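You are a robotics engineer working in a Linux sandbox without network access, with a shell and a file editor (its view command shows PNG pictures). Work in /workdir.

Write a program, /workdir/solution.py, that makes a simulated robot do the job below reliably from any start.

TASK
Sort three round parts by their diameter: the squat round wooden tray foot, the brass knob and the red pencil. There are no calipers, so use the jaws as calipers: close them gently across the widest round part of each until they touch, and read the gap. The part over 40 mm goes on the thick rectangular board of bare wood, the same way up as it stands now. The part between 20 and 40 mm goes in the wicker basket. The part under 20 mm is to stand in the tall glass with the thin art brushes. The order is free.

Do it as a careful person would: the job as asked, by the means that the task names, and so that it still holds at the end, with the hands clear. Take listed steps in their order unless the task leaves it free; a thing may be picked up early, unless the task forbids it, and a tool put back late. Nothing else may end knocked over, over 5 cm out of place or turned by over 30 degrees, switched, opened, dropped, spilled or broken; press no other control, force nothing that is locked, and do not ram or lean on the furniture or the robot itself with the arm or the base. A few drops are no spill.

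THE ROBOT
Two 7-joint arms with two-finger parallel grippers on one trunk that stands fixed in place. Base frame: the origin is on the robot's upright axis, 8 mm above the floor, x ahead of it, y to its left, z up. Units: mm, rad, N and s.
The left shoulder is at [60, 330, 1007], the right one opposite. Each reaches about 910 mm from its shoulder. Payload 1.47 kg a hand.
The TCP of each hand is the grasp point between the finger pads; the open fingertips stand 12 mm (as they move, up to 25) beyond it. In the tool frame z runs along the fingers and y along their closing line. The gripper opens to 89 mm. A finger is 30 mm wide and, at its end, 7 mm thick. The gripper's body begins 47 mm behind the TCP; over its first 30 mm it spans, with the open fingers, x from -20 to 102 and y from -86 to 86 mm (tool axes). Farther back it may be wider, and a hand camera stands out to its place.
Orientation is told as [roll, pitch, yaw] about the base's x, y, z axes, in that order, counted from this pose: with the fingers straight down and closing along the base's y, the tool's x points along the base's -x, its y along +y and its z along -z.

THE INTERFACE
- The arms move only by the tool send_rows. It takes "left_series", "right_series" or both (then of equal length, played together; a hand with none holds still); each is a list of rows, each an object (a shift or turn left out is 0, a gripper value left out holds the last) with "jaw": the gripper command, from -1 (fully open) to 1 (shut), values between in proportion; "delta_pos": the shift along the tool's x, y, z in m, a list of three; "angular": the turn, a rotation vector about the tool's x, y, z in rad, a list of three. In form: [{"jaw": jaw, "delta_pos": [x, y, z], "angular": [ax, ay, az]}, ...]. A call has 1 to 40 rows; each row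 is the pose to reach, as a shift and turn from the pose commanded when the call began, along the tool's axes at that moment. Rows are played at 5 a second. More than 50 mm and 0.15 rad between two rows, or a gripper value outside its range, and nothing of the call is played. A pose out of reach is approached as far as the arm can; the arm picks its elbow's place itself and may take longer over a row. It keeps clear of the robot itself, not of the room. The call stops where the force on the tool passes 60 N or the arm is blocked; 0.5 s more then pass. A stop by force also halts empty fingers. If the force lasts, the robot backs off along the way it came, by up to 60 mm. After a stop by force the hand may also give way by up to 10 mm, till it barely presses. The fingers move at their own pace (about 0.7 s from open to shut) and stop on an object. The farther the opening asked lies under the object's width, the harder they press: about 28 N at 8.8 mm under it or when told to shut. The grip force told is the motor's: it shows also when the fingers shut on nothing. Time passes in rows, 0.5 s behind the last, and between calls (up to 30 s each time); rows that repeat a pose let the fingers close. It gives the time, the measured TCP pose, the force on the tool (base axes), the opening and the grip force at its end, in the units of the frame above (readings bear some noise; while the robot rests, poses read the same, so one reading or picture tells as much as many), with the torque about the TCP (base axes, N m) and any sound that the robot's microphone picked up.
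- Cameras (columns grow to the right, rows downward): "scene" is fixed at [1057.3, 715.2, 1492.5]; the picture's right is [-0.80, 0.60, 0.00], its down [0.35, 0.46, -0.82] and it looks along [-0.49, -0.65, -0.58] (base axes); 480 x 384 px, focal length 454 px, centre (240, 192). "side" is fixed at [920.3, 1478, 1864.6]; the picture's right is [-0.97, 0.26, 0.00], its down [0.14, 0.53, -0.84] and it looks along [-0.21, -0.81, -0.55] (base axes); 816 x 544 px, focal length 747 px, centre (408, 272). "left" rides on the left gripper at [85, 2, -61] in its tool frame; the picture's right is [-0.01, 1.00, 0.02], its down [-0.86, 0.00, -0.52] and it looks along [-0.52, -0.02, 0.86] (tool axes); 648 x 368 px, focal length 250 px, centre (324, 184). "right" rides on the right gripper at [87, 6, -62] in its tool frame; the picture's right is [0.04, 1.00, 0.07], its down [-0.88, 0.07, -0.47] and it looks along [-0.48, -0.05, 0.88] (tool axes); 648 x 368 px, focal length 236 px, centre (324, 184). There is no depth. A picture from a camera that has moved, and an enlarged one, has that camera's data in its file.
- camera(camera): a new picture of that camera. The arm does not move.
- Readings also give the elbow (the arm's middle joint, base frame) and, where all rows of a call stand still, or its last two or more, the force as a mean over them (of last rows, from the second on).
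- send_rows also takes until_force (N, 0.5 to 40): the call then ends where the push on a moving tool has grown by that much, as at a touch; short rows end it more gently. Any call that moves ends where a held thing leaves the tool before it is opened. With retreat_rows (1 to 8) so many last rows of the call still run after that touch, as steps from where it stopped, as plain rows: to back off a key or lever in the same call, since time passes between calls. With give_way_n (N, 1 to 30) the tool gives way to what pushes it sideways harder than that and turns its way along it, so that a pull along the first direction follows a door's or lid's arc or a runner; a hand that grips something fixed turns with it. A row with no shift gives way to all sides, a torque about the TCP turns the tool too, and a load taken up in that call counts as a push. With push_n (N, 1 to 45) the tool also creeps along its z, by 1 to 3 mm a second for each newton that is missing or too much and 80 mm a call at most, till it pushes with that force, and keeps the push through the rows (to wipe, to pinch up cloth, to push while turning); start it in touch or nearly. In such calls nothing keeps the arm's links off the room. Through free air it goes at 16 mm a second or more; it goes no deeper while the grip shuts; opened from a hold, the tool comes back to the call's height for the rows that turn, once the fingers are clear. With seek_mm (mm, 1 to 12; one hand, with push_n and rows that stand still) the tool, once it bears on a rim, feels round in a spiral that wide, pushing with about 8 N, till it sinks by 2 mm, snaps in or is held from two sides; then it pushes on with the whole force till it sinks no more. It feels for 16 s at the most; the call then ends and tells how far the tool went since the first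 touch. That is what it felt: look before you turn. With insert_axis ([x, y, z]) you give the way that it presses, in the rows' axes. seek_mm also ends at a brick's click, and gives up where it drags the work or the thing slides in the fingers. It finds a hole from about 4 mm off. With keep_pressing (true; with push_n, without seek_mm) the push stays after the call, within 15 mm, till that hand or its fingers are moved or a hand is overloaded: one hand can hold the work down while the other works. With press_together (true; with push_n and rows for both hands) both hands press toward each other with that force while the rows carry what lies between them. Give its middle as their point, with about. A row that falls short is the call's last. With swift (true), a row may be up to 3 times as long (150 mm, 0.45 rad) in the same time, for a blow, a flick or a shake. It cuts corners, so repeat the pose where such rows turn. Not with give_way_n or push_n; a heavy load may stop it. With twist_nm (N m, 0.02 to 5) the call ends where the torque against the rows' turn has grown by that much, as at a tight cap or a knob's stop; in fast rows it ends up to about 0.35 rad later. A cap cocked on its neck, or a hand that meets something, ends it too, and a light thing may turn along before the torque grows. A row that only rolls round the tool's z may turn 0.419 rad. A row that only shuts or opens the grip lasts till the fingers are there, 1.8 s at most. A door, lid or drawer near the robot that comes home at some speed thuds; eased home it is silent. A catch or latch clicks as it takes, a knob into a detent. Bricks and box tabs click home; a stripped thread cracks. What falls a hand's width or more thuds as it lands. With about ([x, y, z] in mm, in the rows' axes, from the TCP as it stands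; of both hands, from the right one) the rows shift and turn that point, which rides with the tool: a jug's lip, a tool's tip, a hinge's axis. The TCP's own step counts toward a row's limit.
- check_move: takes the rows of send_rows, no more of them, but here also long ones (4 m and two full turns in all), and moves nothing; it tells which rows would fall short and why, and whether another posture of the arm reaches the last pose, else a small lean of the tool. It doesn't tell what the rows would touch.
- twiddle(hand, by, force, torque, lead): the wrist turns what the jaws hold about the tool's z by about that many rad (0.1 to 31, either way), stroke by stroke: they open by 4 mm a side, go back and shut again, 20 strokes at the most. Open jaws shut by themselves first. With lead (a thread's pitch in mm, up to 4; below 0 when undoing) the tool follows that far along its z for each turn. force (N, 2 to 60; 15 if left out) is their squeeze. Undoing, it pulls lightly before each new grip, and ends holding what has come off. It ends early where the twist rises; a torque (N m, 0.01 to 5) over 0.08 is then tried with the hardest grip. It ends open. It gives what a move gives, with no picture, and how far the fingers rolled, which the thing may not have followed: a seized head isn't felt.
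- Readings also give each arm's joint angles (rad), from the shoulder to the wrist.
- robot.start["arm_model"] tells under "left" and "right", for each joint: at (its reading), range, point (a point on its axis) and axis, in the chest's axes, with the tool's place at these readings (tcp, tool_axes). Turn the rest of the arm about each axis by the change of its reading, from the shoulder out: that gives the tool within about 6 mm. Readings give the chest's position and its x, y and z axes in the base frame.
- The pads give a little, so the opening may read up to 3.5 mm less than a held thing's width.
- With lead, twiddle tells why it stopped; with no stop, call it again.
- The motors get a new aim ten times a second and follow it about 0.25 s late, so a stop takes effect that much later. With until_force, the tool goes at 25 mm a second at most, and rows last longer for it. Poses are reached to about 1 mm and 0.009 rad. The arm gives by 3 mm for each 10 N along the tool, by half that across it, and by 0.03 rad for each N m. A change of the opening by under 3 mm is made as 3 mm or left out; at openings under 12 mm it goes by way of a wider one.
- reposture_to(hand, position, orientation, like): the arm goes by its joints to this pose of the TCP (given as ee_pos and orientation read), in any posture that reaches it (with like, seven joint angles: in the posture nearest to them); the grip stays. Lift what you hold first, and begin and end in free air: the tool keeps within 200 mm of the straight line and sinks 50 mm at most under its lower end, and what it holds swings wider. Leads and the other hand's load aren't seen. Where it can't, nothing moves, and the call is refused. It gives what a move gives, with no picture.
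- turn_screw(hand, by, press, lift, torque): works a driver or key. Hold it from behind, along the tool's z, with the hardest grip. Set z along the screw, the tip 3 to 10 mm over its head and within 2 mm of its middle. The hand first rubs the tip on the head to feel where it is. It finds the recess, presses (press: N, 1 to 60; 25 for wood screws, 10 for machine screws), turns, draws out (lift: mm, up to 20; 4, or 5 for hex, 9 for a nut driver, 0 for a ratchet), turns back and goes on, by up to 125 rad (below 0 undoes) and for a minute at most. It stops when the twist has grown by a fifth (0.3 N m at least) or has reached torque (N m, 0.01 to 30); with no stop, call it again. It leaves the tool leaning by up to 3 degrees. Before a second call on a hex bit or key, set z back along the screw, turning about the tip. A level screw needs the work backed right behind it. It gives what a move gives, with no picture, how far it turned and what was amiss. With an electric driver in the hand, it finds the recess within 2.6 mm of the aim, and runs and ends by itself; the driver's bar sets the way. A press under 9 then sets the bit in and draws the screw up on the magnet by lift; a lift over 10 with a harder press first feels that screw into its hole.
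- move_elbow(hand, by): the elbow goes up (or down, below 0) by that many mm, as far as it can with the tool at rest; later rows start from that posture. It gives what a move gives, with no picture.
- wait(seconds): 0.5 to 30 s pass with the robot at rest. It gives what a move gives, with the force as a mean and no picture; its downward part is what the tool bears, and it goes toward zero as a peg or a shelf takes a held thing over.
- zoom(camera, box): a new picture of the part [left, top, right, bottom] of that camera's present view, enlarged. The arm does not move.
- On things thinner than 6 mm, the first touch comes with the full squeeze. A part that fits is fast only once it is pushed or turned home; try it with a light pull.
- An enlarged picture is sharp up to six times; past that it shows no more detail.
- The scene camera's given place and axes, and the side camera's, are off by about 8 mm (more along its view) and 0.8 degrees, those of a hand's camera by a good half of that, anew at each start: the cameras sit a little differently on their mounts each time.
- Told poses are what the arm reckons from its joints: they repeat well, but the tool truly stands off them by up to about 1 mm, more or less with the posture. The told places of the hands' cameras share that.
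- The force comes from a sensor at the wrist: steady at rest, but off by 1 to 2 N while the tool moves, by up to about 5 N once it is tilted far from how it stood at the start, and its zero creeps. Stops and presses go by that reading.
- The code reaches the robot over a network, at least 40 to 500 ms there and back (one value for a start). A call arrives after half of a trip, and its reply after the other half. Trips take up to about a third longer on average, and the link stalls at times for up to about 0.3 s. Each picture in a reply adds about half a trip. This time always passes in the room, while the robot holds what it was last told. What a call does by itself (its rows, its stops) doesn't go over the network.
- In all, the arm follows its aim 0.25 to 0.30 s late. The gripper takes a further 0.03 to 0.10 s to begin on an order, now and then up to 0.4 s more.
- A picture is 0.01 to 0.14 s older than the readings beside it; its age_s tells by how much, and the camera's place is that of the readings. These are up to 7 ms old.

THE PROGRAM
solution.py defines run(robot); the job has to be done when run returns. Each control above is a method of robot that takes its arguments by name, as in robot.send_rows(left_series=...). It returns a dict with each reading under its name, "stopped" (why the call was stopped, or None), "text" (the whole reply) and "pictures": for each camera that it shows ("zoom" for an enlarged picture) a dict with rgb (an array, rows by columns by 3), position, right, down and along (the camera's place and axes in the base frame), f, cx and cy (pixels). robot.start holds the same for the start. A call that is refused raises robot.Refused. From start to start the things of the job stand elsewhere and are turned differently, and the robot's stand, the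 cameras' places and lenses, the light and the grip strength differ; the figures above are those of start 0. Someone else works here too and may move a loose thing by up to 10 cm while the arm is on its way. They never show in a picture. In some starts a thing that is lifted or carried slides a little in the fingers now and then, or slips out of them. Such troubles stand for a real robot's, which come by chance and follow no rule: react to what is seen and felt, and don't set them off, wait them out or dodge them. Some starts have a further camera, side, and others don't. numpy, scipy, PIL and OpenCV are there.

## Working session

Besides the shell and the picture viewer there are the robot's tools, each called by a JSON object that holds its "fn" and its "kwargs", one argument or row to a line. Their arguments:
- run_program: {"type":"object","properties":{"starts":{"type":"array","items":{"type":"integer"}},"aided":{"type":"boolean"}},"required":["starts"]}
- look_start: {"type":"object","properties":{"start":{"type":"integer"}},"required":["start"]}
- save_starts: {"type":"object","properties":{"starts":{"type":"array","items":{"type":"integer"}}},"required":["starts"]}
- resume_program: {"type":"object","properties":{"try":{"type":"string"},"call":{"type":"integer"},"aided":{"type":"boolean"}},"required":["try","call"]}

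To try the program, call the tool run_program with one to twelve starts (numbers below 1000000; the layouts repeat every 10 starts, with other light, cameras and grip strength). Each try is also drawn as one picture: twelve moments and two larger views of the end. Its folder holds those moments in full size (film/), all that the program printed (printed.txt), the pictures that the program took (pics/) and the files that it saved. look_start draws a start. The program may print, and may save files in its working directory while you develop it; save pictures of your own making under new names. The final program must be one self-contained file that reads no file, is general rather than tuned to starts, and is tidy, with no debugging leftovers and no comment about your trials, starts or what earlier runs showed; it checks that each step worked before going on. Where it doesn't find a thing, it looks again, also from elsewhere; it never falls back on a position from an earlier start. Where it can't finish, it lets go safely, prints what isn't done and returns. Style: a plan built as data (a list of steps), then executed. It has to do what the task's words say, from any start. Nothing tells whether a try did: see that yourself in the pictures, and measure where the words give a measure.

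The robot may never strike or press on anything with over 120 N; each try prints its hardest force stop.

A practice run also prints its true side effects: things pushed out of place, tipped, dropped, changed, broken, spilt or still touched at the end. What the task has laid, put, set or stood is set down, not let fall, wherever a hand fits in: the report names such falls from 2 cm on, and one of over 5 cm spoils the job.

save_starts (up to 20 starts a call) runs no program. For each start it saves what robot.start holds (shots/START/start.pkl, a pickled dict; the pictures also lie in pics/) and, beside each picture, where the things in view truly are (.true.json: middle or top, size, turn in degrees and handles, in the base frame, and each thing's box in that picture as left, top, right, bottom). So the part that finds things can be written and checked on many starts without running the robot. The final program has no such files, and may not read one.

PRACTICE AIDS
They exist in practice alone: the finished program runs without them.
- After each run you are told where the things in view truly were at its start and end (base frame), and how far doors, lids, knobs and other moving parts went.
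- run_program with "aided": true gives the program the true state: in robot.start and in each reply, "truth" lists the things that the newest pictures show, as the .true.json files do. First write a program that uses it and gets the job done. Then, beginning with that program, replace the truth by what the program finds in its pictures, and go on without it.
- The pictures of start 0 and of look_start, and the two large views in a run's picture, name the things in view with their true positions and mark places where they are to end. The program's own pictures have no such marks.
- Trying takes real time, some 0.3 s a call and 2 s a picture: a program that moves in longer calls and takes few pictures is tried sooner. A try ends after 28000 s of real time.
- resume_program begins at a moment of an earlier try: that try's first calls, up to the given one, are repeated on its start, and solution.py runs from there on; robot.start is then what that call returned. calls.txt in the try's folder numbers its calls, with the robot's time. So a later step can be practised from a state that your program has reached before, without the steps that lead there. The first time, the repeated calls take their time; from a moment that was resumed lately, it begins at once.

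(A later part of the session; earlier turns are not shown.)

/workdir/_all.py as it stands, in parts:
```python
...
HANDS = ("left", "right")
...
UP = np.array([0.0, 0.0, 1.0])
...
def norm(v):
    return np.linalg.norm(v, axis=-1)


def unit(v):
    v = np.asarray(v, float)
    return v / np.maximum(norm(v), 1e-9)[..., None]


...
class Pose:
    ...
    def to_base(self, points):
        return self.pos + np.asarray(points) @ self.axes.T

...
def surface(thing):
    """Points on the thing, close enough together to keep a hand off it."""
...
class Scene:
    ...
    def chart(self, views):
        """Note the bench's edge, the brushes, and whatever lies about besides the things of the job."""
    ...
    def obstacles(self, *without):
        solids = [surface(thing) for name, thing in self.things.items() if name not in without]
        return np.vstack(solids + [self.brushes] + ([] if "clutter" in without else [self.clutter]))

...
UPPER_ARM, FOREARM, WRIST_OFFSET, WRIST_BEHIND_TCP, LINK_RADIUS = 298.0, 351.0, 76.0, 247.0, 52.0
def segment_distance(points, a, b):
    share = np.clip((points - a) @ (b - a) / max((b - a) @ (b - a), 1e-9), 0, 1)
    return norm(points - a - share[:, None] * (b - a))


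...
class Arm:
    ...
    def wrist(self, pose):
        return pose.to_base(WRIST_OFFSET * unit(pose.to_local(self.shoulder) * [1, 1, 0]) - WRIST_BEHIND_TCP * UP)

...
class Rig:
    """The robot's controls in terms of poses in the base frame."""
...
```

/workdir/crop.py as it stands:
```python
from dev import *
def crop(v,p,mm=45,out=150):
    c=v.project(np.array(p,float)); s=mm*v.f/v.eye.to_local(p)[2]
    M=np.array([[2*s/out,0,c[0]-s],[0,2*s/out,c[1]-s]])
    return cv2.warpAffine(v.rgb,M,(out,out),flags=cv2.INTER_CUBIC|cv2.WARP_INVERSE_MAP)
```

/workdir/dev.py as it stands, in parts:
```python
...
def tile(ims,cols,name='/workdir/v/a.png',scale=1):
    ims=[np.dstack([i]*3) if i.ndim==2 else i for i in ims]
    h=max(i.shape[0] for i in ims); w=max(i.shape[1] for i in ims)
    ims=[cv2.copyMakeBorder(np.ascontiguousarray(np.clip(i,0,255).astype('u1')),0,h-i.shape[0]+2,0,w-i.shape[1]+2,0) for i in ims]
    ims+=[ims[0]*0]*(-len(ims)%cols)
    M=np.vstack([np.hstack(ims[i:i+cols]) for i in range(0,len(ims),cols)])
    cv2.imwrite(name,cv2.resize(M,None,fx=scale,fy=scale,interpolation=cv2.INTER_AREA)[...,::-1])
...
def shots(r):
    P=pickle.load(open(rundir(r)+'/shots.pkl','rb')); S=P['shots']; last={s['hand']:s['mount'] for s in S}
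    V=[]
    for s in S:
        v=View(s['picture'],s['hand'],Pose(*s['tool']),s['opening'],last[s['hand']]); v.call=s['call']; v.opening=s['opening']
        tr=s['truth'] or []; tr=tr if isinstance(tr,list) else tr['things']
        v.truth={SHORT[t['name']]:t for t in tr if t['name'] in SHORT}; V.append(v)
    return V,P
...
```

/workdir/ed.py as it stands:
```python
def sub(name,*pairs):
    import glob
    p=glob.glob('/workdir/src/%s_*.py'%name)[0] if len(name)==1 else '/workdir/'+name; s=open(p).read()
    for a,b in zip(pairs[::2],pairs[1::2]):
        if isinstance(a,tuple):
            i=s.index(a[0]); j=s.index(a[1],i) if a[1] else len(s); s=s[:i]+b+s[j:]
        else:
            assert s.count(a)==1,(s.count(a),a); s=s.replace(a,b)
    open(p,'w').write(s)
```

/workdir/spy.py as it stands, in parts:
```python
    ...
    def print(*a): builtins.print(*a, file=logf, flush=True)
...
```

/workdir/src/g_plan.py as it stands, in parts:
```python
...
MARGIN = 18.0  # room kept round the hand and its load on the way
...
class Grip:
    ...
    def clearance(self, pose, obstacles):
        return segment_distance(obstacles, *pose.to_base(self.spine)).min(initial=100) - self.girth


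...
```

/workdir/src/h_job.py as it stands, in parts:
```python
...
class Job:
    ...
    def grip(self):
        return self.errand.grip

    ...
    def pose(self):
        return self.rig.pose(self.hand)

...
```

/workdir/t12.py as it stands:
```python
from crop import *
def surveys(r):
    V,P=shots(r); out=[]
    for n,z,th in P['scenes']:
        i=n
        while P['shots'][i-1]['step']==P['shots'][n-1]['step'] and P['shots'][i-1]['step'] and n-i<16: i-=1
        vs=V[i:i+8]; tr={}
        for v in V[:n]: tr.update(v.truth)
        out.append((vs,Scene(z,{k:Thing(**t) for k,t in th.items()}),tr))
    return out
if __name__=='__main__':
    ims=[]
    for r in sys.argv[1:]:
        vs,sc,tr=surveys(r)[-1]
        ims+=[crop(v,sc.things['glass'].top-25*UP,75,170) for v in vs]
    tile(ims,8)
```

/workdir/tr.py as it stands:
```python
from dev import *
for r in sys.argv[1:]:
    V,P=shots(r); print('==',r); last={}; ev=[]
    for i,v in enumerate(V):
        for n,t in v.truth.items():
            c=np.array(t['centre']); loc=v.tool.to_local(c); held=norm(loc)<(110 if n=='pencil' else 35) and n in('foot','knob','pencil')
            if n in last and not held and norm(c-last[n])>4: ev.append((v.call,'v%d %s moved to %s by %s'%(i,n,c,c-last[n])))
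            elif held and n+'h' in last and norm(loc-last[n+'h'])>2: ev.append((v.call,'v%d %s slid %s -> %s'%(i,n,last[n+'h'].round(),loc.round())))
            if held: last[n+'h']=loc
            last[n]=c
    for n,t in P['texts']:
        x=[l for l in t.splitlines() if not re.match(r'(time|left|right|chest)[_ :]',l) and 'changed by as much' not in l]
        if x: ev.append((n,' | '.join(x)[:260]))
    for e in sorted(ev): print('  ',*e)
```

{"fn": "run_program", "kwargs": {
  "starts": [34,35,37,38,41,49],
  "aided": true
}}

```text
start 34: the program ran to its end; ended at 228 s after 113 calls; force stops 0; side effects: brush jar was pushed out of place; picture: runs/012_start34/film.png
truly, at the start (base frame, mm): wooden tray foot middle [543.0, 33.0, 809.0], turned 151.0 degrees; sample board middle [768.0, 221.0, 805.0], turned -84.0 degrees; spare drawer knob middle [570.0, 199.0, 809.0], turned 160.0 degrees; wicker basket middle [695.0, -365.0, 842.0], turned -48.0 degrees; pencil middle [566.0, 325.0, 800.0], turned -14.0 degrees; tall glass middle [652.0, -47.0, 871.0], turned -180.0 degrees; art brush middle [632.0, -54.0, 923.0], turned -161.0 degrees; art brush middle [638.0, -64.0, 923.0], turned -130.0 degrees; art brush middle [655.0, -69.0, 923.0], turned -83.0 degrees; art brush middle [666.0, -62.0, 921.0], turned -86.0 degrees
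truly, at the end (base frame, mm): wooden tray foot middle [543.0, 33.0, 809.0], turned 151.0 degrees; sample board middle [768.0, 221.0, 805.0], turned -84.0 degrees; spare drawer knob middle [694.0, -367.0, 817.0], turned 129.0 degrees; wicker basket middle [695.0, -365.0, 842.0], turned -48.0 degrees; pencil middle [566.0, 325.0, 800.0], turned -14.0 degrees; tall glass middle [683.0, -184.0, 871.0], turned -99.0 degrees; ink pad middle [796.0, 454.0, 804.0], turned -126.0 degrees
missed [([637.0, 83.0, 810.0], 79)]
missed [([694.0, -367.0, 817.0], 79)]

start 35: the program ran to its end; ended at 167 s after 78 calls; force stops 0; side effects: brush jar was pushed out of place; basket was pushed out of place; spare knob is still touched; picture: runs/012_start35/film.png
truly, at the start (base frame, mm): wooden tray foot middle [526.0, 41.0, 802.0], turned 6.0 degrees; sample board middle [774.0, 79.0, 798.0], turned -91.0 degrees; spare drawer knob middle [531.0, 141.0, 802.0], turned -166.0 degrees; wicker basket middle [660.0, -320.0, 833.0], turned -91.0 degrees; pencil middle [606.0, 303.0, 793.0], turned 26.0 degrees; tall glass middle [555.0, -105.0, 864.0], turned 174.0 degrees; art brush middle [534.0, -109.0, 915.0], turned -168.0 degrees; art brush middle [539.0, -120.0, 915.0], turned -136.0 degrees; art brush middle [556.0, -127.0, 915.0], turned -88.0 degrees; art brush middle [567.0, -121.0, 913.0], turned -91.0 degrees
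truly, at the end (base frame, mm): wooden tray foot middle [526.0, 41.0, 802.0], turned 6.0 degrees; sample board middle [774.0, 79.0, 798.0], turned -91.0 degrees; spare drawer knob middle [641.0, -321.0, 940.0], turned 43.0 degrees; wicker basket middle [671.0, -415.0, 833.0], turned -85.0 degrees; pencil middle [606.0, 303.0, 793.0], turned 26.0 degrees; tall glass middle [547.0, -135.0, 864.0], turned 141.0 degrees; art brush middle [540.0, -147.0, 909.0], turned -146.0 degrees; art brush middle [561.0, -131.0, 909.0], turned 6.0 degrees; tube cap middle [717.0, -155.0, 820.0], turned 102.0 degrees; art brush middle [534.0, -129.0, 909.0], turned 124.0 degrees; art brush middle [545.0, -120.0, 910.0], turned 67.0 degrees
missed [([621.0, 3.0, 803.0], 79)]
                      ~~~~~~~~~^^^
  File "solution.py", line 1494, in g
    return f(self, *a)
  File "solution.py", line 1327, in carry
    self.expect(sight_again(target, self.rig.look(self.hand)), f"the {target.name} is not to be seen where it was")
    ~~~~~~~~~~~^^^^^^^^^^^^^^^^^^^^^^^^^^^^^^^^^^^^^^^^^^^^^^^^^^^^^^^^^^^^^^^^^^^^^^^^^^^^^^^^^^^^^^^^^^^^^^^^^^^^
  File "solution.py", line 1236, in expect
    raise Failure(doubt)
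<run_path>.Failure: the basket is not to be seen where it was

start 37: the program ran to its end; ended at 236 s after 102 calls; force stops 0; side effects: none; picture: runs/012_start37/film.png
truly, at the start (base frame, mm): wooden tray foot middle [615.0, 125.0, 793.0], turned -170.0 degrees; sample board middle [761.0, 177.0, 789.0], turned -89.0 degrees; spare drawer knob middle [524.0, 196.0, 795.0], turned -98.0 degrees; wicker basket middle [672.0, -302.0, 823.0], turned -174.0 degrees; pencil middle [659.0, 300.0, 784.0], turned 82.0 degrees; tall glass middle [651.0, -8.0, 857.0], turned 74.0 degrees; art brush middle [629.0, -4.0, 909.0], turned 171.0 degrees; art brush middle [633.0, -17.0, 907.0], turned 168.0 degrees; art brush middle [639.0, 11.0, 909.0], turned 124.0 degrees; art brush middle [651.0, 14.0, 909.0], turned 93.0 degrees
truly, at the end (base frame, mm): wooden tray foot middle [615.0, 125.0, 793.0], turned -170.0 degrees; sample board middle [761.0, 177.0, 789.0], turned -89.0 degrees; spare drawer knob middle [672.0, -305.0, 802.0], turned -53.0 degrees; wicker basket middle [672.0, -302.0, 823.0], turned -174.0 degrees; pencil middle [659.0, 300.0, 784.0], turned 82.0 degrees; tall glass middle [651.0, -8.0, 857.0], turned 74.0 degrees
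missed [([557.0, 42.0, 795.0], 80)]
found [([672.0, -305.0, 802.0], 80)]

start 38: the program ran to its end; ended at 222 s after 111 calls; force stops 0; side effects: none; picture: runs/012_start38/film.png
truly, at the start (base frame, mm): wooden tray foot middle [656.0, 49.0, 796.0], turned 103.0 degrees; sample board middle [795.0, 235.0, 792.0], turned 83.0 degrees; spare drawer knob middle [569.0, 182.0, 796.0], turned -57.0 degrees; wicker basket middle [727.0, -367.0, 827.0], turned 91.0 degrees; pencil middle [615.0, 253.0, 787.0], turned -11.0 degrees; tall glass middle [579.0, -40.0, 863.0], turned 70.0 degrees; art brush middle [560.0, -48.0, 917.0], turned 164.0 degrees; art brush middle [556.0, -35.0, 918.0], turned 168.0 degrees; art brush middle [567.0, -20.0, 918.0], turned 121.0 degrees; art brush middle [580.0, -17.0, 919.0], turned 89.0 degrees
truly, at the end (base frame, mm): wooden tray foot middle [656.0, 49.0, 796.0], turned 103.0 degrees; sample board middle [795.0, 235.0, 792.0], turned 83.0 degrees; spare drawer knob middle [727.0, -364.0, 803.0], turned -118.0 degrees; wicker basket middle [727.0, -367.0, 827.0], turned 91.0 degrees; pencil middle [615.0, 253.0, 787.0], turned -11.0 degrees; tall glass middle [579.0, -40.0, 863.0], turned 70.0 degrees
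missed [([637.0, -144.0, 796.0], 80)]
missed [([727.0, -364.0, 803.0], 80)]

start 41: the program ran to its end; ended at 222 s after 114 calls; force stops 0; side effects: none; picture: runs/012_start41/film.png
truly, at the start (base frame, mm): wooden tray foot middle [552.0, 27.0, 810.0], turned -101.0 degrees; sample board middle [799.0, 21.0, 806.0], turned -96.0 degrees; spare drawer knob middle [577.0, 86.0, 811.0], turned -139.0 degrees; wicker basket middle [611.0, -417.0, 846.0], turned -88.0 degrees; pencil middle [706.0, 141.0, 801.0], turned -85.0 degrees; tall glass middle [602.0, -166.0, 876.0], turned 145.0 degrees; art brush middle [580.0, -171.0, 930.0], turned -165.0 degrees; art brush middle [581.0, -159.0, 930.0], turned 163.0 degrees; art brush middle [591.0, -186.0, 930.0], turned -116.0 degrees; art brush middle [604.0, -186.0, 928.0], turned -121.0 degrees
truly, at the end (base frame, mm): wooden tray foot middle [552.0, 27.0, 810.0], turned -101.0 degrees; sample board middle [799.0, 21.0, 806.0], turned -96.0 degrees; spare drawer knob middle [612.0, -419.0, 819.0], turned 169.0 degrees; wicker basket middle [611.0, -417.0, 846.0], turned -88.0 degrees; pencil middle [706.0, 141.0, 801.0], turned -85.0 degrees; tall glass middle [591.0, -186.0, 876.0], turned 122.0 degrees; art brush middle [601.0, -199.0, 925.0], turned -70.0 degrees
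missed [([640.0, -39.0, 812.0], 79)]
missed [([612.0, -419.0, 819.0], 79)]

start 49: the program ran to its end; ended at 210 s after 102 calls; force stops 0; side effects: brush jar was pushed out of place; picture: runs/012_start49/film.png
truly, at the start (base frame, mm): wooden tray foot middle [736.0, 50.0, 798.0], turned -84.0 degrees; sample board middle [838.0, 36.0, 794.0], turned -97.0 degrees; spare drawer knob middle [669.0, 143.0, 799.0], turned -151.0 degrees; wicker basket middle [634.0, -461.0, 830.0], turned -21.0 degrees; pencil middle [688.0, 265.0, 789.0], turned 0.0 degrees; tall glass middle [692.0, -97.0, 865.0], turned -161.0 degrees; art brush middle [674.0, -110.0, 920.0], turned -143.0 degrees
truly, at the end (base frame, mm): wooden tray foot middle [736.0, 50.0, 798.0], turned -84.0 degrees; sample board middle [838.0, 36.0, 794.0], turned -97.0 degrees; spare drawer knob middle [633.0, -459.0, 806.0], turned 174.0 degrees; wicker basket middle [634.0, -461.0, 830.0], turned -21.0 degrees; pencil middle [688.0, 265.0, 789.0], turned 0.0 degrees; tall glass middle [711.0, -241.0, 865.0], turned -119.0 degrees; art brush middle [712.0, -256.0, 914.0], turned -110.0 degrees; art brush middle [696.0, -246.0, 914.0], turned 177.0 degrees; art brush middle [695.0, -238.0, 915.0], turned 164.0 degrees; art brush middle [726.0, -240.0, 914.0], turned -27.0 degrees
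missed [([637.0, 24.0, 799.0], 80)]
found [([633.0, -459.0, 806.0], 80)]
```

```bash
cd /workdir && python tr.py s34 s35 s41 s49 | grep -v slid | cut -c1-150; for s in 34 49 35; do grep -A40 "STEP approach knob" runs/012_start$s/log.txt | grep -v view | head -18 | sed 's/  */ /g' | cut -c1-170; done
```

```text
== s34
   38 v11 knob moved to [637.  83. 810.] by [  67. -116.    1.]
   78 v28 glass moved to [ 683. -184.  871.] by [  31. -137.    0.]
   88 v29 knob moved to [ 694. -367.  817.] by [   1.   -1. -132.]
== s35
   37 v11 knob moved to [621.   3. 803.] by [  90. -138.    1.]
   78 v28 basket moved to [ 671. -415.  833.] by [ 11. -95.   0.]
   78 v28 glass moved to [ 547. -135.  864.] by [ -8. -30.   0.]
== s41
   37 v11 knob moved to [640. -39. 812.] by [  63. -125.    1.]
   79 v28 glass moved to [ 591. -186.  876.] by [-11. -20.   0.]
   89 v29 knob moved to [ 612. -419.  819.] by [   1.   -1. -131.]
== s49
   38 v11 knob moved to [637.  24. 799.] by [ -32. -119.    0.]
   79 v28 glass moved to [ 711. -241.  865.] by [  19. -144.    0.]
   89 v29 knob moved to [ 633. -459.  806.] by [   1.    2. -130.]
STEP approach knob
 66 send r 2 t135 [ 600.3 -559.8 1199.9] F [ 0.1 0.2 -0.3] w 52.0 g 0.1 q [-1. 0.1 0.5 1.5 0.2 1.1 -0.5] 
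 67 send r 26 t141 [632.8 81.6 903.7] F [0.2 0.3 0. ] w 52.0 g 0.0 q [ 0.2 0.9 0.8 1.2 -0.7 1.1 0.4] 
 cpu 1 right basket cost 1.70 tilt 12
STEP straddle knob
again knob score 0.02 [ 0.5 -0.2 0. ] r 17.0 17.4 L 0 0
 69 send r 18 t145 [637. 83.4 828.4] F [0.2 0.4 0.1] w 52.0 g 0.1 q [ 0.2 1. 0.8 1.2 -0.8 1. 0.5] 
 70 send r 27 t149 [636.4 82.6 820.7] F [ 0.3 -0.1 0.4] w 52.0 g 0.2 q [ 0.2 1. 0.7 1.3 -0.8 0.9 0.5] stopped in row 14 (right hand): the force on the tool changed by as 
 71 send r 2 t150 [636.1 83.5 824.1] F [-0.1 0.3 -0.1] w 52.0 g 0.0 q [ 0.2 1. 0.8 1.3 -0.8 1. 0.5] 
STEP lift knob
 72 send r 3 t152 [637. 82.8 824.8] F [0.2 0.4 0.6] w 28.1 g 25.0 q [ 0.2 1. 0.8 1.3 -0.8 1. 0.5] 
 73 send r 5 t153 [636.8 83.9 859.6] F [ 0. 0.2 -0.6] w 28.1 g 25.0 q [ 0.2 0.9 0.8 1.2 -0.7 1. 0.5] 
STEP carry knob
 77 send r 24 t160 [ 693. -367.3 964.2] F [ 0. 0.1 -0.4] w 28.1 g 24.8 q [-0.7 0.5 0.8 1.6 -0.5 1. 0.2] 
again basket score 0.89 [-0.4 1. 0. ] r 135.9 136.5 L 0 0
STEP set_down knob
 79 send r 33 t167 [ 694.6 -367. 851.5] F [ 0.1 0.2 -0.3] w 28.1 g 25.4 q [-0.7 0.7 0.7 1.7 -0.6 0.8 0.3] 
 80 send r 36 t174 [ 694.5 -367.1 831.9] F [0. 0.4 0.2] w 28.1 g 25.2 q [-0.6 0.7 0.7 1.7 -0.6 0.7 0.3] stopped in row 28 (right hand): the force on the tool changed by a
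STEP approach knob
 67 send r 2 t132 [ 599.9 -559.9 1199.8] F [ 0.1 0.1 -0.2] w 52.0 g 0.0 q [-1. 0.1 0.5 1.5 0.2 1.1 -0.5] 
 68 send r 25 t138 [636.7 23.4 896.1] F [-0.1 -0.2 -0.1] w 52.0 g 0.1 q [-0. 0.8 0.8 1.4 -0.7 1. 0.4] 
 cpu 1 right basket cost 2.30 tilt 12
STEP straddle knob
again knob score 0.15 [ 0.4 -1.3 0. ] r 17.0 14.9 L 0 0
 70 send r 19 t142 [636.3 24.5 819.4] F [-0.1 0. -0.3] w 52.0 g 0.1 q [ 0. 0.9 0.7 1.5 -0.7 0.8 0.4] 
 71 send r 27 t146 [636.5 24.1 810.5] F [-0.2 -0.1 0. ] w 52.0 g 0.2 q [ 0. 0.9 0.7 1.5 -0.7 0.8 0.4] stopped in row 17 (right hand): the force on the tool changed by as 
 72 send r 2 t148 [636.7 24.1 814.5] F [-0.3 -0.2 -0.2] w 52.0 g 0.1 q [ 0. 0.9 0.7 1.5 -0.7 0.8 0.4] 
STEP lift knob
 73 send r 3 t149 [636.7 24.2 814.6] F [ 0. 0.1 -0.3] w 28.8 g 25.9 q [ 0. 0.9 0.7 1.5 -0.7 0.8 0.4] 
 74 send r 5 t151 [636.5 23.7 849.8] F [ 0. -0.1 -0.8] w 28.8 g 25.4 q [ 0. 0.8 0.8 1.5 -0.7 0.9 0.4] 
STEP carry knob
 78 send r 25 t157 [ 631.9 -460.9 951.9] F [ 0. -0.1 -0.7] w 28.8 g 26.3 q [-0.9 0.3 0.7 1.8 -0.3 0.9 0.2] 
again basket score 0.87 [1.4 0.5 0. ] r 141.9 142.6 L 0 0
STEP set_down knob
 80 send r 32 t164 [ 632.9 -459.6 841.4] F [-0.1 0.1 -0.7] w 28.8 g 25.9 q [-0.8 0.5 0.6 1.9 -0.5 0.6 0.4] 
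 81 send r 35 t171 [ 632.9 -459.4 821.2] F [-0.4 -0.1 0.5] w 28.8 g 25.8 q [-0.8 0.5 0.6 1.9 -0.5 0.6 0.4] stopped in row 28 (right hand): the force on the tool changed b
STEP approach knob
 66 send r 2 t141 [ 600.1 -560. 1199.8] F [0.3 0.3 0.4] w 52.0 g 0.0 q [-1. 0.1 0.5 1.5 0.2 1.1 -0.5] 
 67 send r 25 t147 [622.7 2.9 896.2] F [-0.2 0.1 0.2] w 52.0 g 0.1 q [ 0. 0.9 0.9 1.2 -0.7 1.3 -1. ] 
 cpu 1 right basket cost 1.99 tilt 0
STEP straddle knob
again knob score 0.22 [ 0. -0. 0.] r 17.0 16.5 L 0 0
 69 send r 19 t152 [622.1 3.2 819.9] F [ 0. -0.1 0.1] w 52.0 g 0.2 q [ 0. 1. 0.8 1.3 -0.7 1.2 -0.9] 
 70 send r 28 t156 [621.1 3.3 812.2] F [-0.2 0. 0.6] w 52.0 g 0.3 q [ 0. 1. 0.8 1.3 -0.7 1.2 -0.9] stopped in row 18 (right hand): the force on the tool changed by as muc
 71 send r 2 t157 [621. 3.4 816.2] F [-0.4 -0.1 0. ] w 52.0 g 0.0 q [ 0. 1. 0.8 1.3 -0.7 1.2 -0.9] 
STEP lift knob
 72 send r 3 t159 [621.1 3.4 816.3] F [-0.3 -0.1 0.3] w 31.7 g 27.8 q [ 0. 1. 0.8 1.3 -0.7 1.2 -0.9] 
 73 send r 5 t161 [621. 3.4 851.6] F [ 0.1 -0.1 -0.2] w 31.7 g 27.7 q [ 0. 0.9 0.9 1.3 -0.7 1.2 -1. ] 
STEP carry knob
 77 send r 19 t166 [ 641.2 -320.9 953.4] F [ 0.2 -0.1 -0.4] w 31.7 g 27.7 q [-0.5 0.5 0.6 1.6 -0.3 1.2 0.2] 
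again basket score 0.24 [-1.1 4.6 0. ] r 137.1 137.3 L 0 0
 ~~~~~~~~~^^^
 File "solution.py", line 1494, in g
 return f(self, *a)
```

View /workdir/runs/012_start49/film.png

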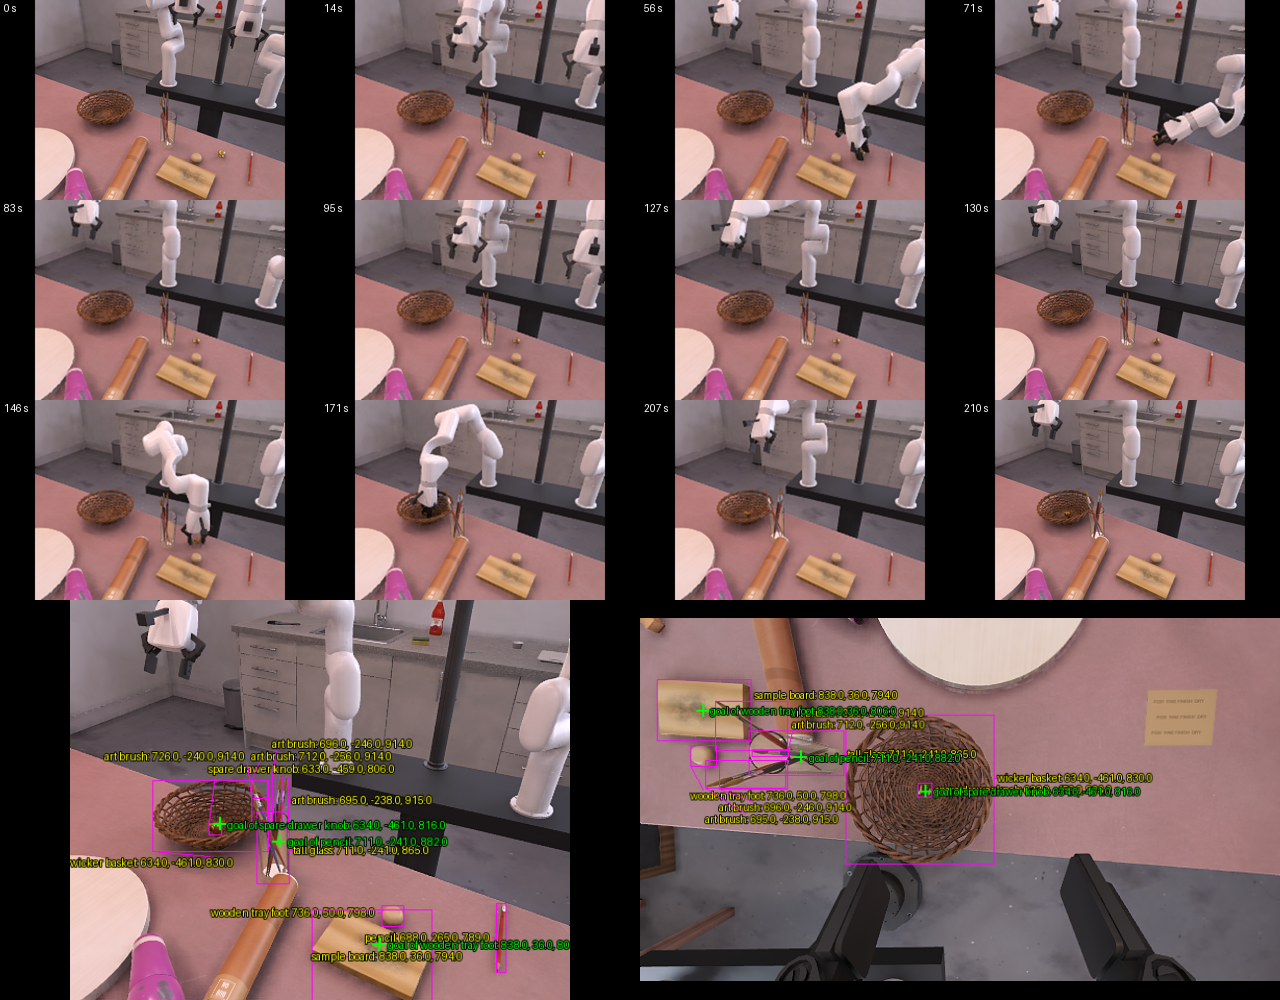

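```bash
cd /workdir && cat > t16.py <<'EOF'
from t12 import *
vs,sc,tr=surveys('012_start49')[1]; sc.chart(vs); print('clutter nearest knob',norm(sc.clutter-(np.array(tr['knob']['centre'])+35*UP)).min())
class F: pass
for r in sorted(d.split('/')[-1] for d in glob.glob('runs/009_*')+glob.glob('runs/011_*')):
    V,P=shots(r); vs,sc,tr=surveys(r)[0]; sc.chart(vs); ob=np.vstack([surface(sc.things['glass']),sc.brushes])
    f=F(); f.start=P['start']; rig=Rig(f); out=[]
    for n,t in P['texts']:
        rig.reading={l.split(': ')[0]:eval(l.split(': ')[1]) for l in t.splitlines() if re.match('(left|right)_',l)}
        for h in HANDS:
            p=rig.pose(h); a=rig.arms[h]; w=a.wrist(p); e=np.array(rig.reading[h+'_elbow'])
            back, span = unit(a.shoulder - w), norm(a.shoulder - w)
            along = np.clip((span ** 2 + FOREARM ** 2 - UPPER_ARM ** 2) / (2 * span * FOREARM), -1, 1)
            em = w + FOREARM * (along * back + np.sqrt(1 - along ** 2) * unit(UP - back[2] * back))
            out.append((segment_distance(ob,w,e).min()-52,segment_distance(ob,w,em).min()-52,e[2],em[2],n,min(e[2],w[2])-52-sc.z))
    out=np.array(out); print(r,'min real/model/elbow z/model z',out[out[:,0].argmin()].round(),'lowest elbow',out[out[:,2].argmin()].round())
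EOF
python t16.py
```

```text
clutter nearest knob 2.23606797749979
009_start30 min real/model/elbow z/model z [  64.   64. 1159. 1160.   43.  195.] lowest elbow [  64.   64. 1159. 1160.   42.  195.]
009_start31 min real/model/elbow z/model z [ 132.  131. 1205. 1206.   72.  206.] lowest elbow [ 581.  554. 1074. 1135.  174.  145.]
009_start32 min real/model/elbow z/model z [ 109.  109. 1055. 1123.   43.  140.] lowest elbow [ 109.  109. 1055. 1123.   42.  140.]
009_start33 min real/model/elbow z/model z [  44.   44. 1130. 1134.   43.  184.] lowest elbow [ 798.  761. 1113. 1304.  134.  275.]
009_start34 min real/model/elbow z/model z [ 149.  149. 1229. 1233.  154.  183.] lowest elbow [ 175.  175. 1165. 1175.  182.  201.]
009_start35 min real/model/elbow z/model z [ 124.  122. 1198. 1200.   68.  198.] lowest elbow [ 206.  205. 1149. 1147.  120.   94.]
009_start36 min real/model/elbow z/model z [  30.   31. 1139. 1140.   41.  200.] lowest elbow [  83.   81. 1099. 1125.   91.  179.]
009_start37 min real/model/elbow z/model z [  92.   92. 1197. 1194.  118.  181.] lowest elbow [ 174.  174. 1086. 1087.  208.  105.]
009_start38 min real/model/elbow z/model z [  74.   74. 1147. 1147.   71.  200.] lowest elbow [ 236.  253. 1067. 1075.  120.  129.]
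009_start39 min real/model/elbow z/model z [ 123.  123. 1114. 1117.   71.  176.] lowest elbow [ 138.  138. 1095. 1100.   44.  127.]
011_start31 min real/model/elbow z/model z [ 113.  131. 1169. 1203.   72.  199.] lowest elbow [ 183.  183. 1110. 1132.  192.  165.]
011_start34 min real/model/elbow z/model z [ 144.  144. 1177. 1215.  279.  191.] lowest elbow [ 160.  160. 1129. 1154.  305.  210.]
011_start40 min real/model/elbow z/model z [  76.   76. 1141. 1174.   46.  166.] lowest elbow [  76.   76. 1141. 1174.   45.  166.]
011_start41 min real/model/elbow z/model z [ 116.  134. 1169. 1203.   74.  200.] lowest elbow [ 183.  183. 1130. 1131.   46.  168.]
011_start42 min real/model/elbow z/model z [ 137.  137. 1120. 1125.   45.  152.] lowest elbow [ 137.  137. 1120. 1125.   45.  152.]
011_start43 min real/model/elbow z/model z [  46.   46. 1073. 1132.   39.  186.] lowest elbow [  48.   48. 1072. 1132.   40.  185.]
011_start44 min real/model/elbow z/model z [  81.   83. 1098. 1116.  278.  194.] lowest elbow [  81.   83. 1098. 1116.  278.  194.]
011_start45 min real/model/elbow z/model z [  97.  122. 1160. 1198.   69.  198.] lowest elbow [ 212.  205. 1080. 1146.  114.   92.]
011_start46 min real/model/elbow z/model z [  27.   27. 1122. 1141.   40.  199.] lowest elbow [ 142.  142. 1096. 1139.  159.  109.]
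011_start47 min real/model/elbow z/model z [  98.   98. 1194. 1206.  132.  205.] lowest elbow [ 175.  177. 1068. 1090.  163.  105.]
011_start48 min real/model/elbow z/model z [  61.   72. 1108. 1141.   73.  198.] lowest elbow [ 279.  252. 1000. 1072.  116.  128.]
011_start49 min real/model/elbow z/model z [ 140.  140. 1075. 1105.   45.  127.] lowest elbow [ 140.  140. 1075. 1105.   44.  128.]
```

```bash
cd /workdir && python - <<'EOF'
from ed import sub
sub('g',("        obstacles = self.scene.obstacles(grip and grip.part.name)\n\n        def room","        def lowest"),'''        groups = (self.scene.obstacles(grip and grip.part.name, "clutter"), self.scene.clutter)

        def room(pose):
            """From the things of the job, from whatever else lies about, and from the bench."""
            near = [min(arm.clearance(pose, opening, group), grip.clearance(pose, group) if grip else 40) for group in groups]
            return np.r_[near, pose.to_base(grip.spine)[:, 2].min() - grip.girth - z if grip else 40]

        ends = [(pose.pos, np.minimum(room(pose), 0.6 * room(pose)) - 1) for pose in (start, end)]

        def clear(pose, share=1.0):
            """Near the ends the way may be as tight as these are, but it never touches a thing of the job."""
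            wanted = np.min([free + norm((pose.pos - pos) * [0.2, 0.2, 0.03]) for pos, free in ends], 0)
            return (room(pose) >= np.clip(wanted, [1.5, -np.inf, -np.inf], share * MARGIN)).all()

''')
sub('f',"wrist, elbow])","wrist, elbow - 40 * UP])","with its elbow up.","with its elbow nearly all the way up.")
EOF
python t6.py foot,knob,pencil | cut -c1-140; cat > t15.py <<'EOF'
from t12 import *
ims=[]
for r in '34 37 38 41'.split():
    S=surveys('012_start'+r)
    for vs,sc,tr in S[1:]: ims+=[crop(v,tr['knob']['centre'],45,140) for v in vs]
tile(ims,8)
EOF
python t15.py
```

```text
0 foot left board az -120 tilt 22 cost 0.47 tw -2.1 | drop 0.09 short 0 tw -0.4 hmax 82 total 0.74 risk 0.36 1.4s
0 knob right basket az 60 tilt 22 cost 0.14 tw 0.4 | drop 0.05 short 0 tw 0.2 hmax 180 total 0.60 risk 0.81 1.4s
0 pencil left glass az 94 tilt 43 cost 0.13 tw 2.0 | drop 0.74 short 16 tw 1.9 hmax 326 total 1.13 risk 0.53 0.6s
1 foot left board az -90 tilt 32 cost 0.40 tw -1.2 | drop 0.13 short 0 tw 0.0 hmax 83 total 0.68 risk 0.28 1.1s
1 knob right basket az 30 tilt 12 cost 0.03 tw -0.2 | drop 0.06 short 0 tw -0.1 hmax 230 total 0.47 risk 0.78 2.1s
1 pencil left glass az -85 tilt 50 cost 0.39 tw -1.6 | drop 1.07 short 11 tw 2.5 hmax 360 total 1.96 risk 1.00 0.6s
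2 foot right board az 60 tilt 42 cost 0.66 tw 0.7 | drop 0.34 short 0 tw 0.9 hmax 83 total 1.14 risk 0.29 1.9s
2 knob right basket az 60 tilt 22 cost 0.14 tw 0.4 | drop 0.02 short 0 tw 0.3 hmax 180 total 0.44 risk 0.56 1.4s
2 pencil left glass az -1 tilt 50 cost 0.06 tw 0.2 | drop 0.62 short 11 tw -1.6 hmax 430 total 1.38 risk 1.39 1.4s
3 foot left board az -15 tilt 32 cost 0.35 tw 0.2 | drop 0.41 short 0 tw 1.0 hmax 83 total 0.98 risk 0.43 1.6s
3 knob right basket az 30 tilt 12 cost 0.03 tw -0.0 | drop 0.11 short 0 tw -0.0 hmax 180 total 0.35 risk 0.42 0.9s
3 pencil left glass az -71 tilt 50 cost 0.31 tw -1.8 | drop 0.79 short 16 tw -1.6 hmax 430 total 1.72 risk 1.24 0.6s
4 foot left board az 0 tilt 12 cost 0.04 tw 0.6 | drop 0.05 short 0 tw 0.3 hmax 81 total 0.23 risk 0.29 1.4s
4 knob right basket az 45 tilt 22 cost 0.14 tw -0.0 | drop 0.05 short 0 tw 0.0 hmax 230 total 0.60 risk 0.82 2.1s
4 pencil left glass az -14 tilt 43 cost 0.01 tw -0.4 | drop 0.92 short 16 tw 2.0 hmax 360 total 1.33 risk 0.80 0.5s
5 foot left board az -30 tilt 22 cost 0.14 tw 0.0 | drop 0.01 short 0 tw 0.1 hmax 82 total 0.29 risk 0.28 0.6s
5 knob right basket az 45 tilt 22 cost 0.14 tw -0.0 | drop 0.03 short 0 tw -0.0 hmax 180 total 0.48 risk 0.63 2.2s
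5 pencil right glass az 26 tilt 43 cost 0.01 tw -0.5 | drop 0.79 short 16 tw 1.3 hmax 338 total 1.20 risk 0.80 1.0s
6 foot left board az -15 tilt 32 cost 0.34 tw 0.0 | drop 0.11 short 0 tw -0.1 hmax 83 total 0.58 risk 0.26 1.1s
6 knob left bench az -105 tilt 22 cost 0.22 tw -1.6 | drop 0.19 short 0 tw -0.0 hmax 140 total 0.57 risk 0.30 3.9s
6 pencil left glass az 12 tilt 50 cost 0.21 tw 0.2 | drop 0.91 short 16 tw 1.7 hmax 360 total 1.80 risk 1.36 0.5s
7 foot left board az -15 tilt 12 cost 0.03 tw 0.1 | drop 0.02 short 0 tw -0.0 hmax 81 total 0.16 risk 0.22 1.0s
7 knob right basket az 90 tilt 12 cost 0.04 tw 0.8 | drop 0.02 short 0 tw 0.6 hmax 290 total 0.60 risk 1.07 2.1s
7 pencil right glass az 82 tilt 35 cost 1.40 tw 0.8 | drop 1.04 short 16 tw -1.7 hmax 341 total 2.90 risk 0.93 0.9s
8 foot left board az -60 tilt 22 cost 0.15 tw -0.7 | drop 0.02 short 0 tw -0.6 hmax 82 total 0.30 risk 0.25 0.6s
8 knob right basket az 45 tilt 12 cost 0.05 tw -0.0 | drop 0.03 short 0 tw 0.1 hmax 180 total 0.47 risk 0.77 2.1s
8 pencil right glass az -11 tilt 50 cost 0.36 tw -1.3 | drop 0.51 short 11 tw -1.6 hmax 365 total 1.43 risk 1.10 0.7s
9 foot left board az -15 tilt 42 cost 0.79 tw 0.2 | drop 0.09 short 0 tw -0.0 hmax 83 total 0.98 risk 0.20 0.6s
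9 knob right basket az 45 tilt 22 cost 0.25 tw 0.1 | drop 0.00 short 0 tw 0.1 hmax 230 total 0.89 risk 1.28 1.4s
9 pencil left glass az 0 tilt 43 cost 0.01 tw 0.1 | drop 0.91 short 16 tw 2.3 hmax 360 total 1.27 risk 0.71 0.5s
```

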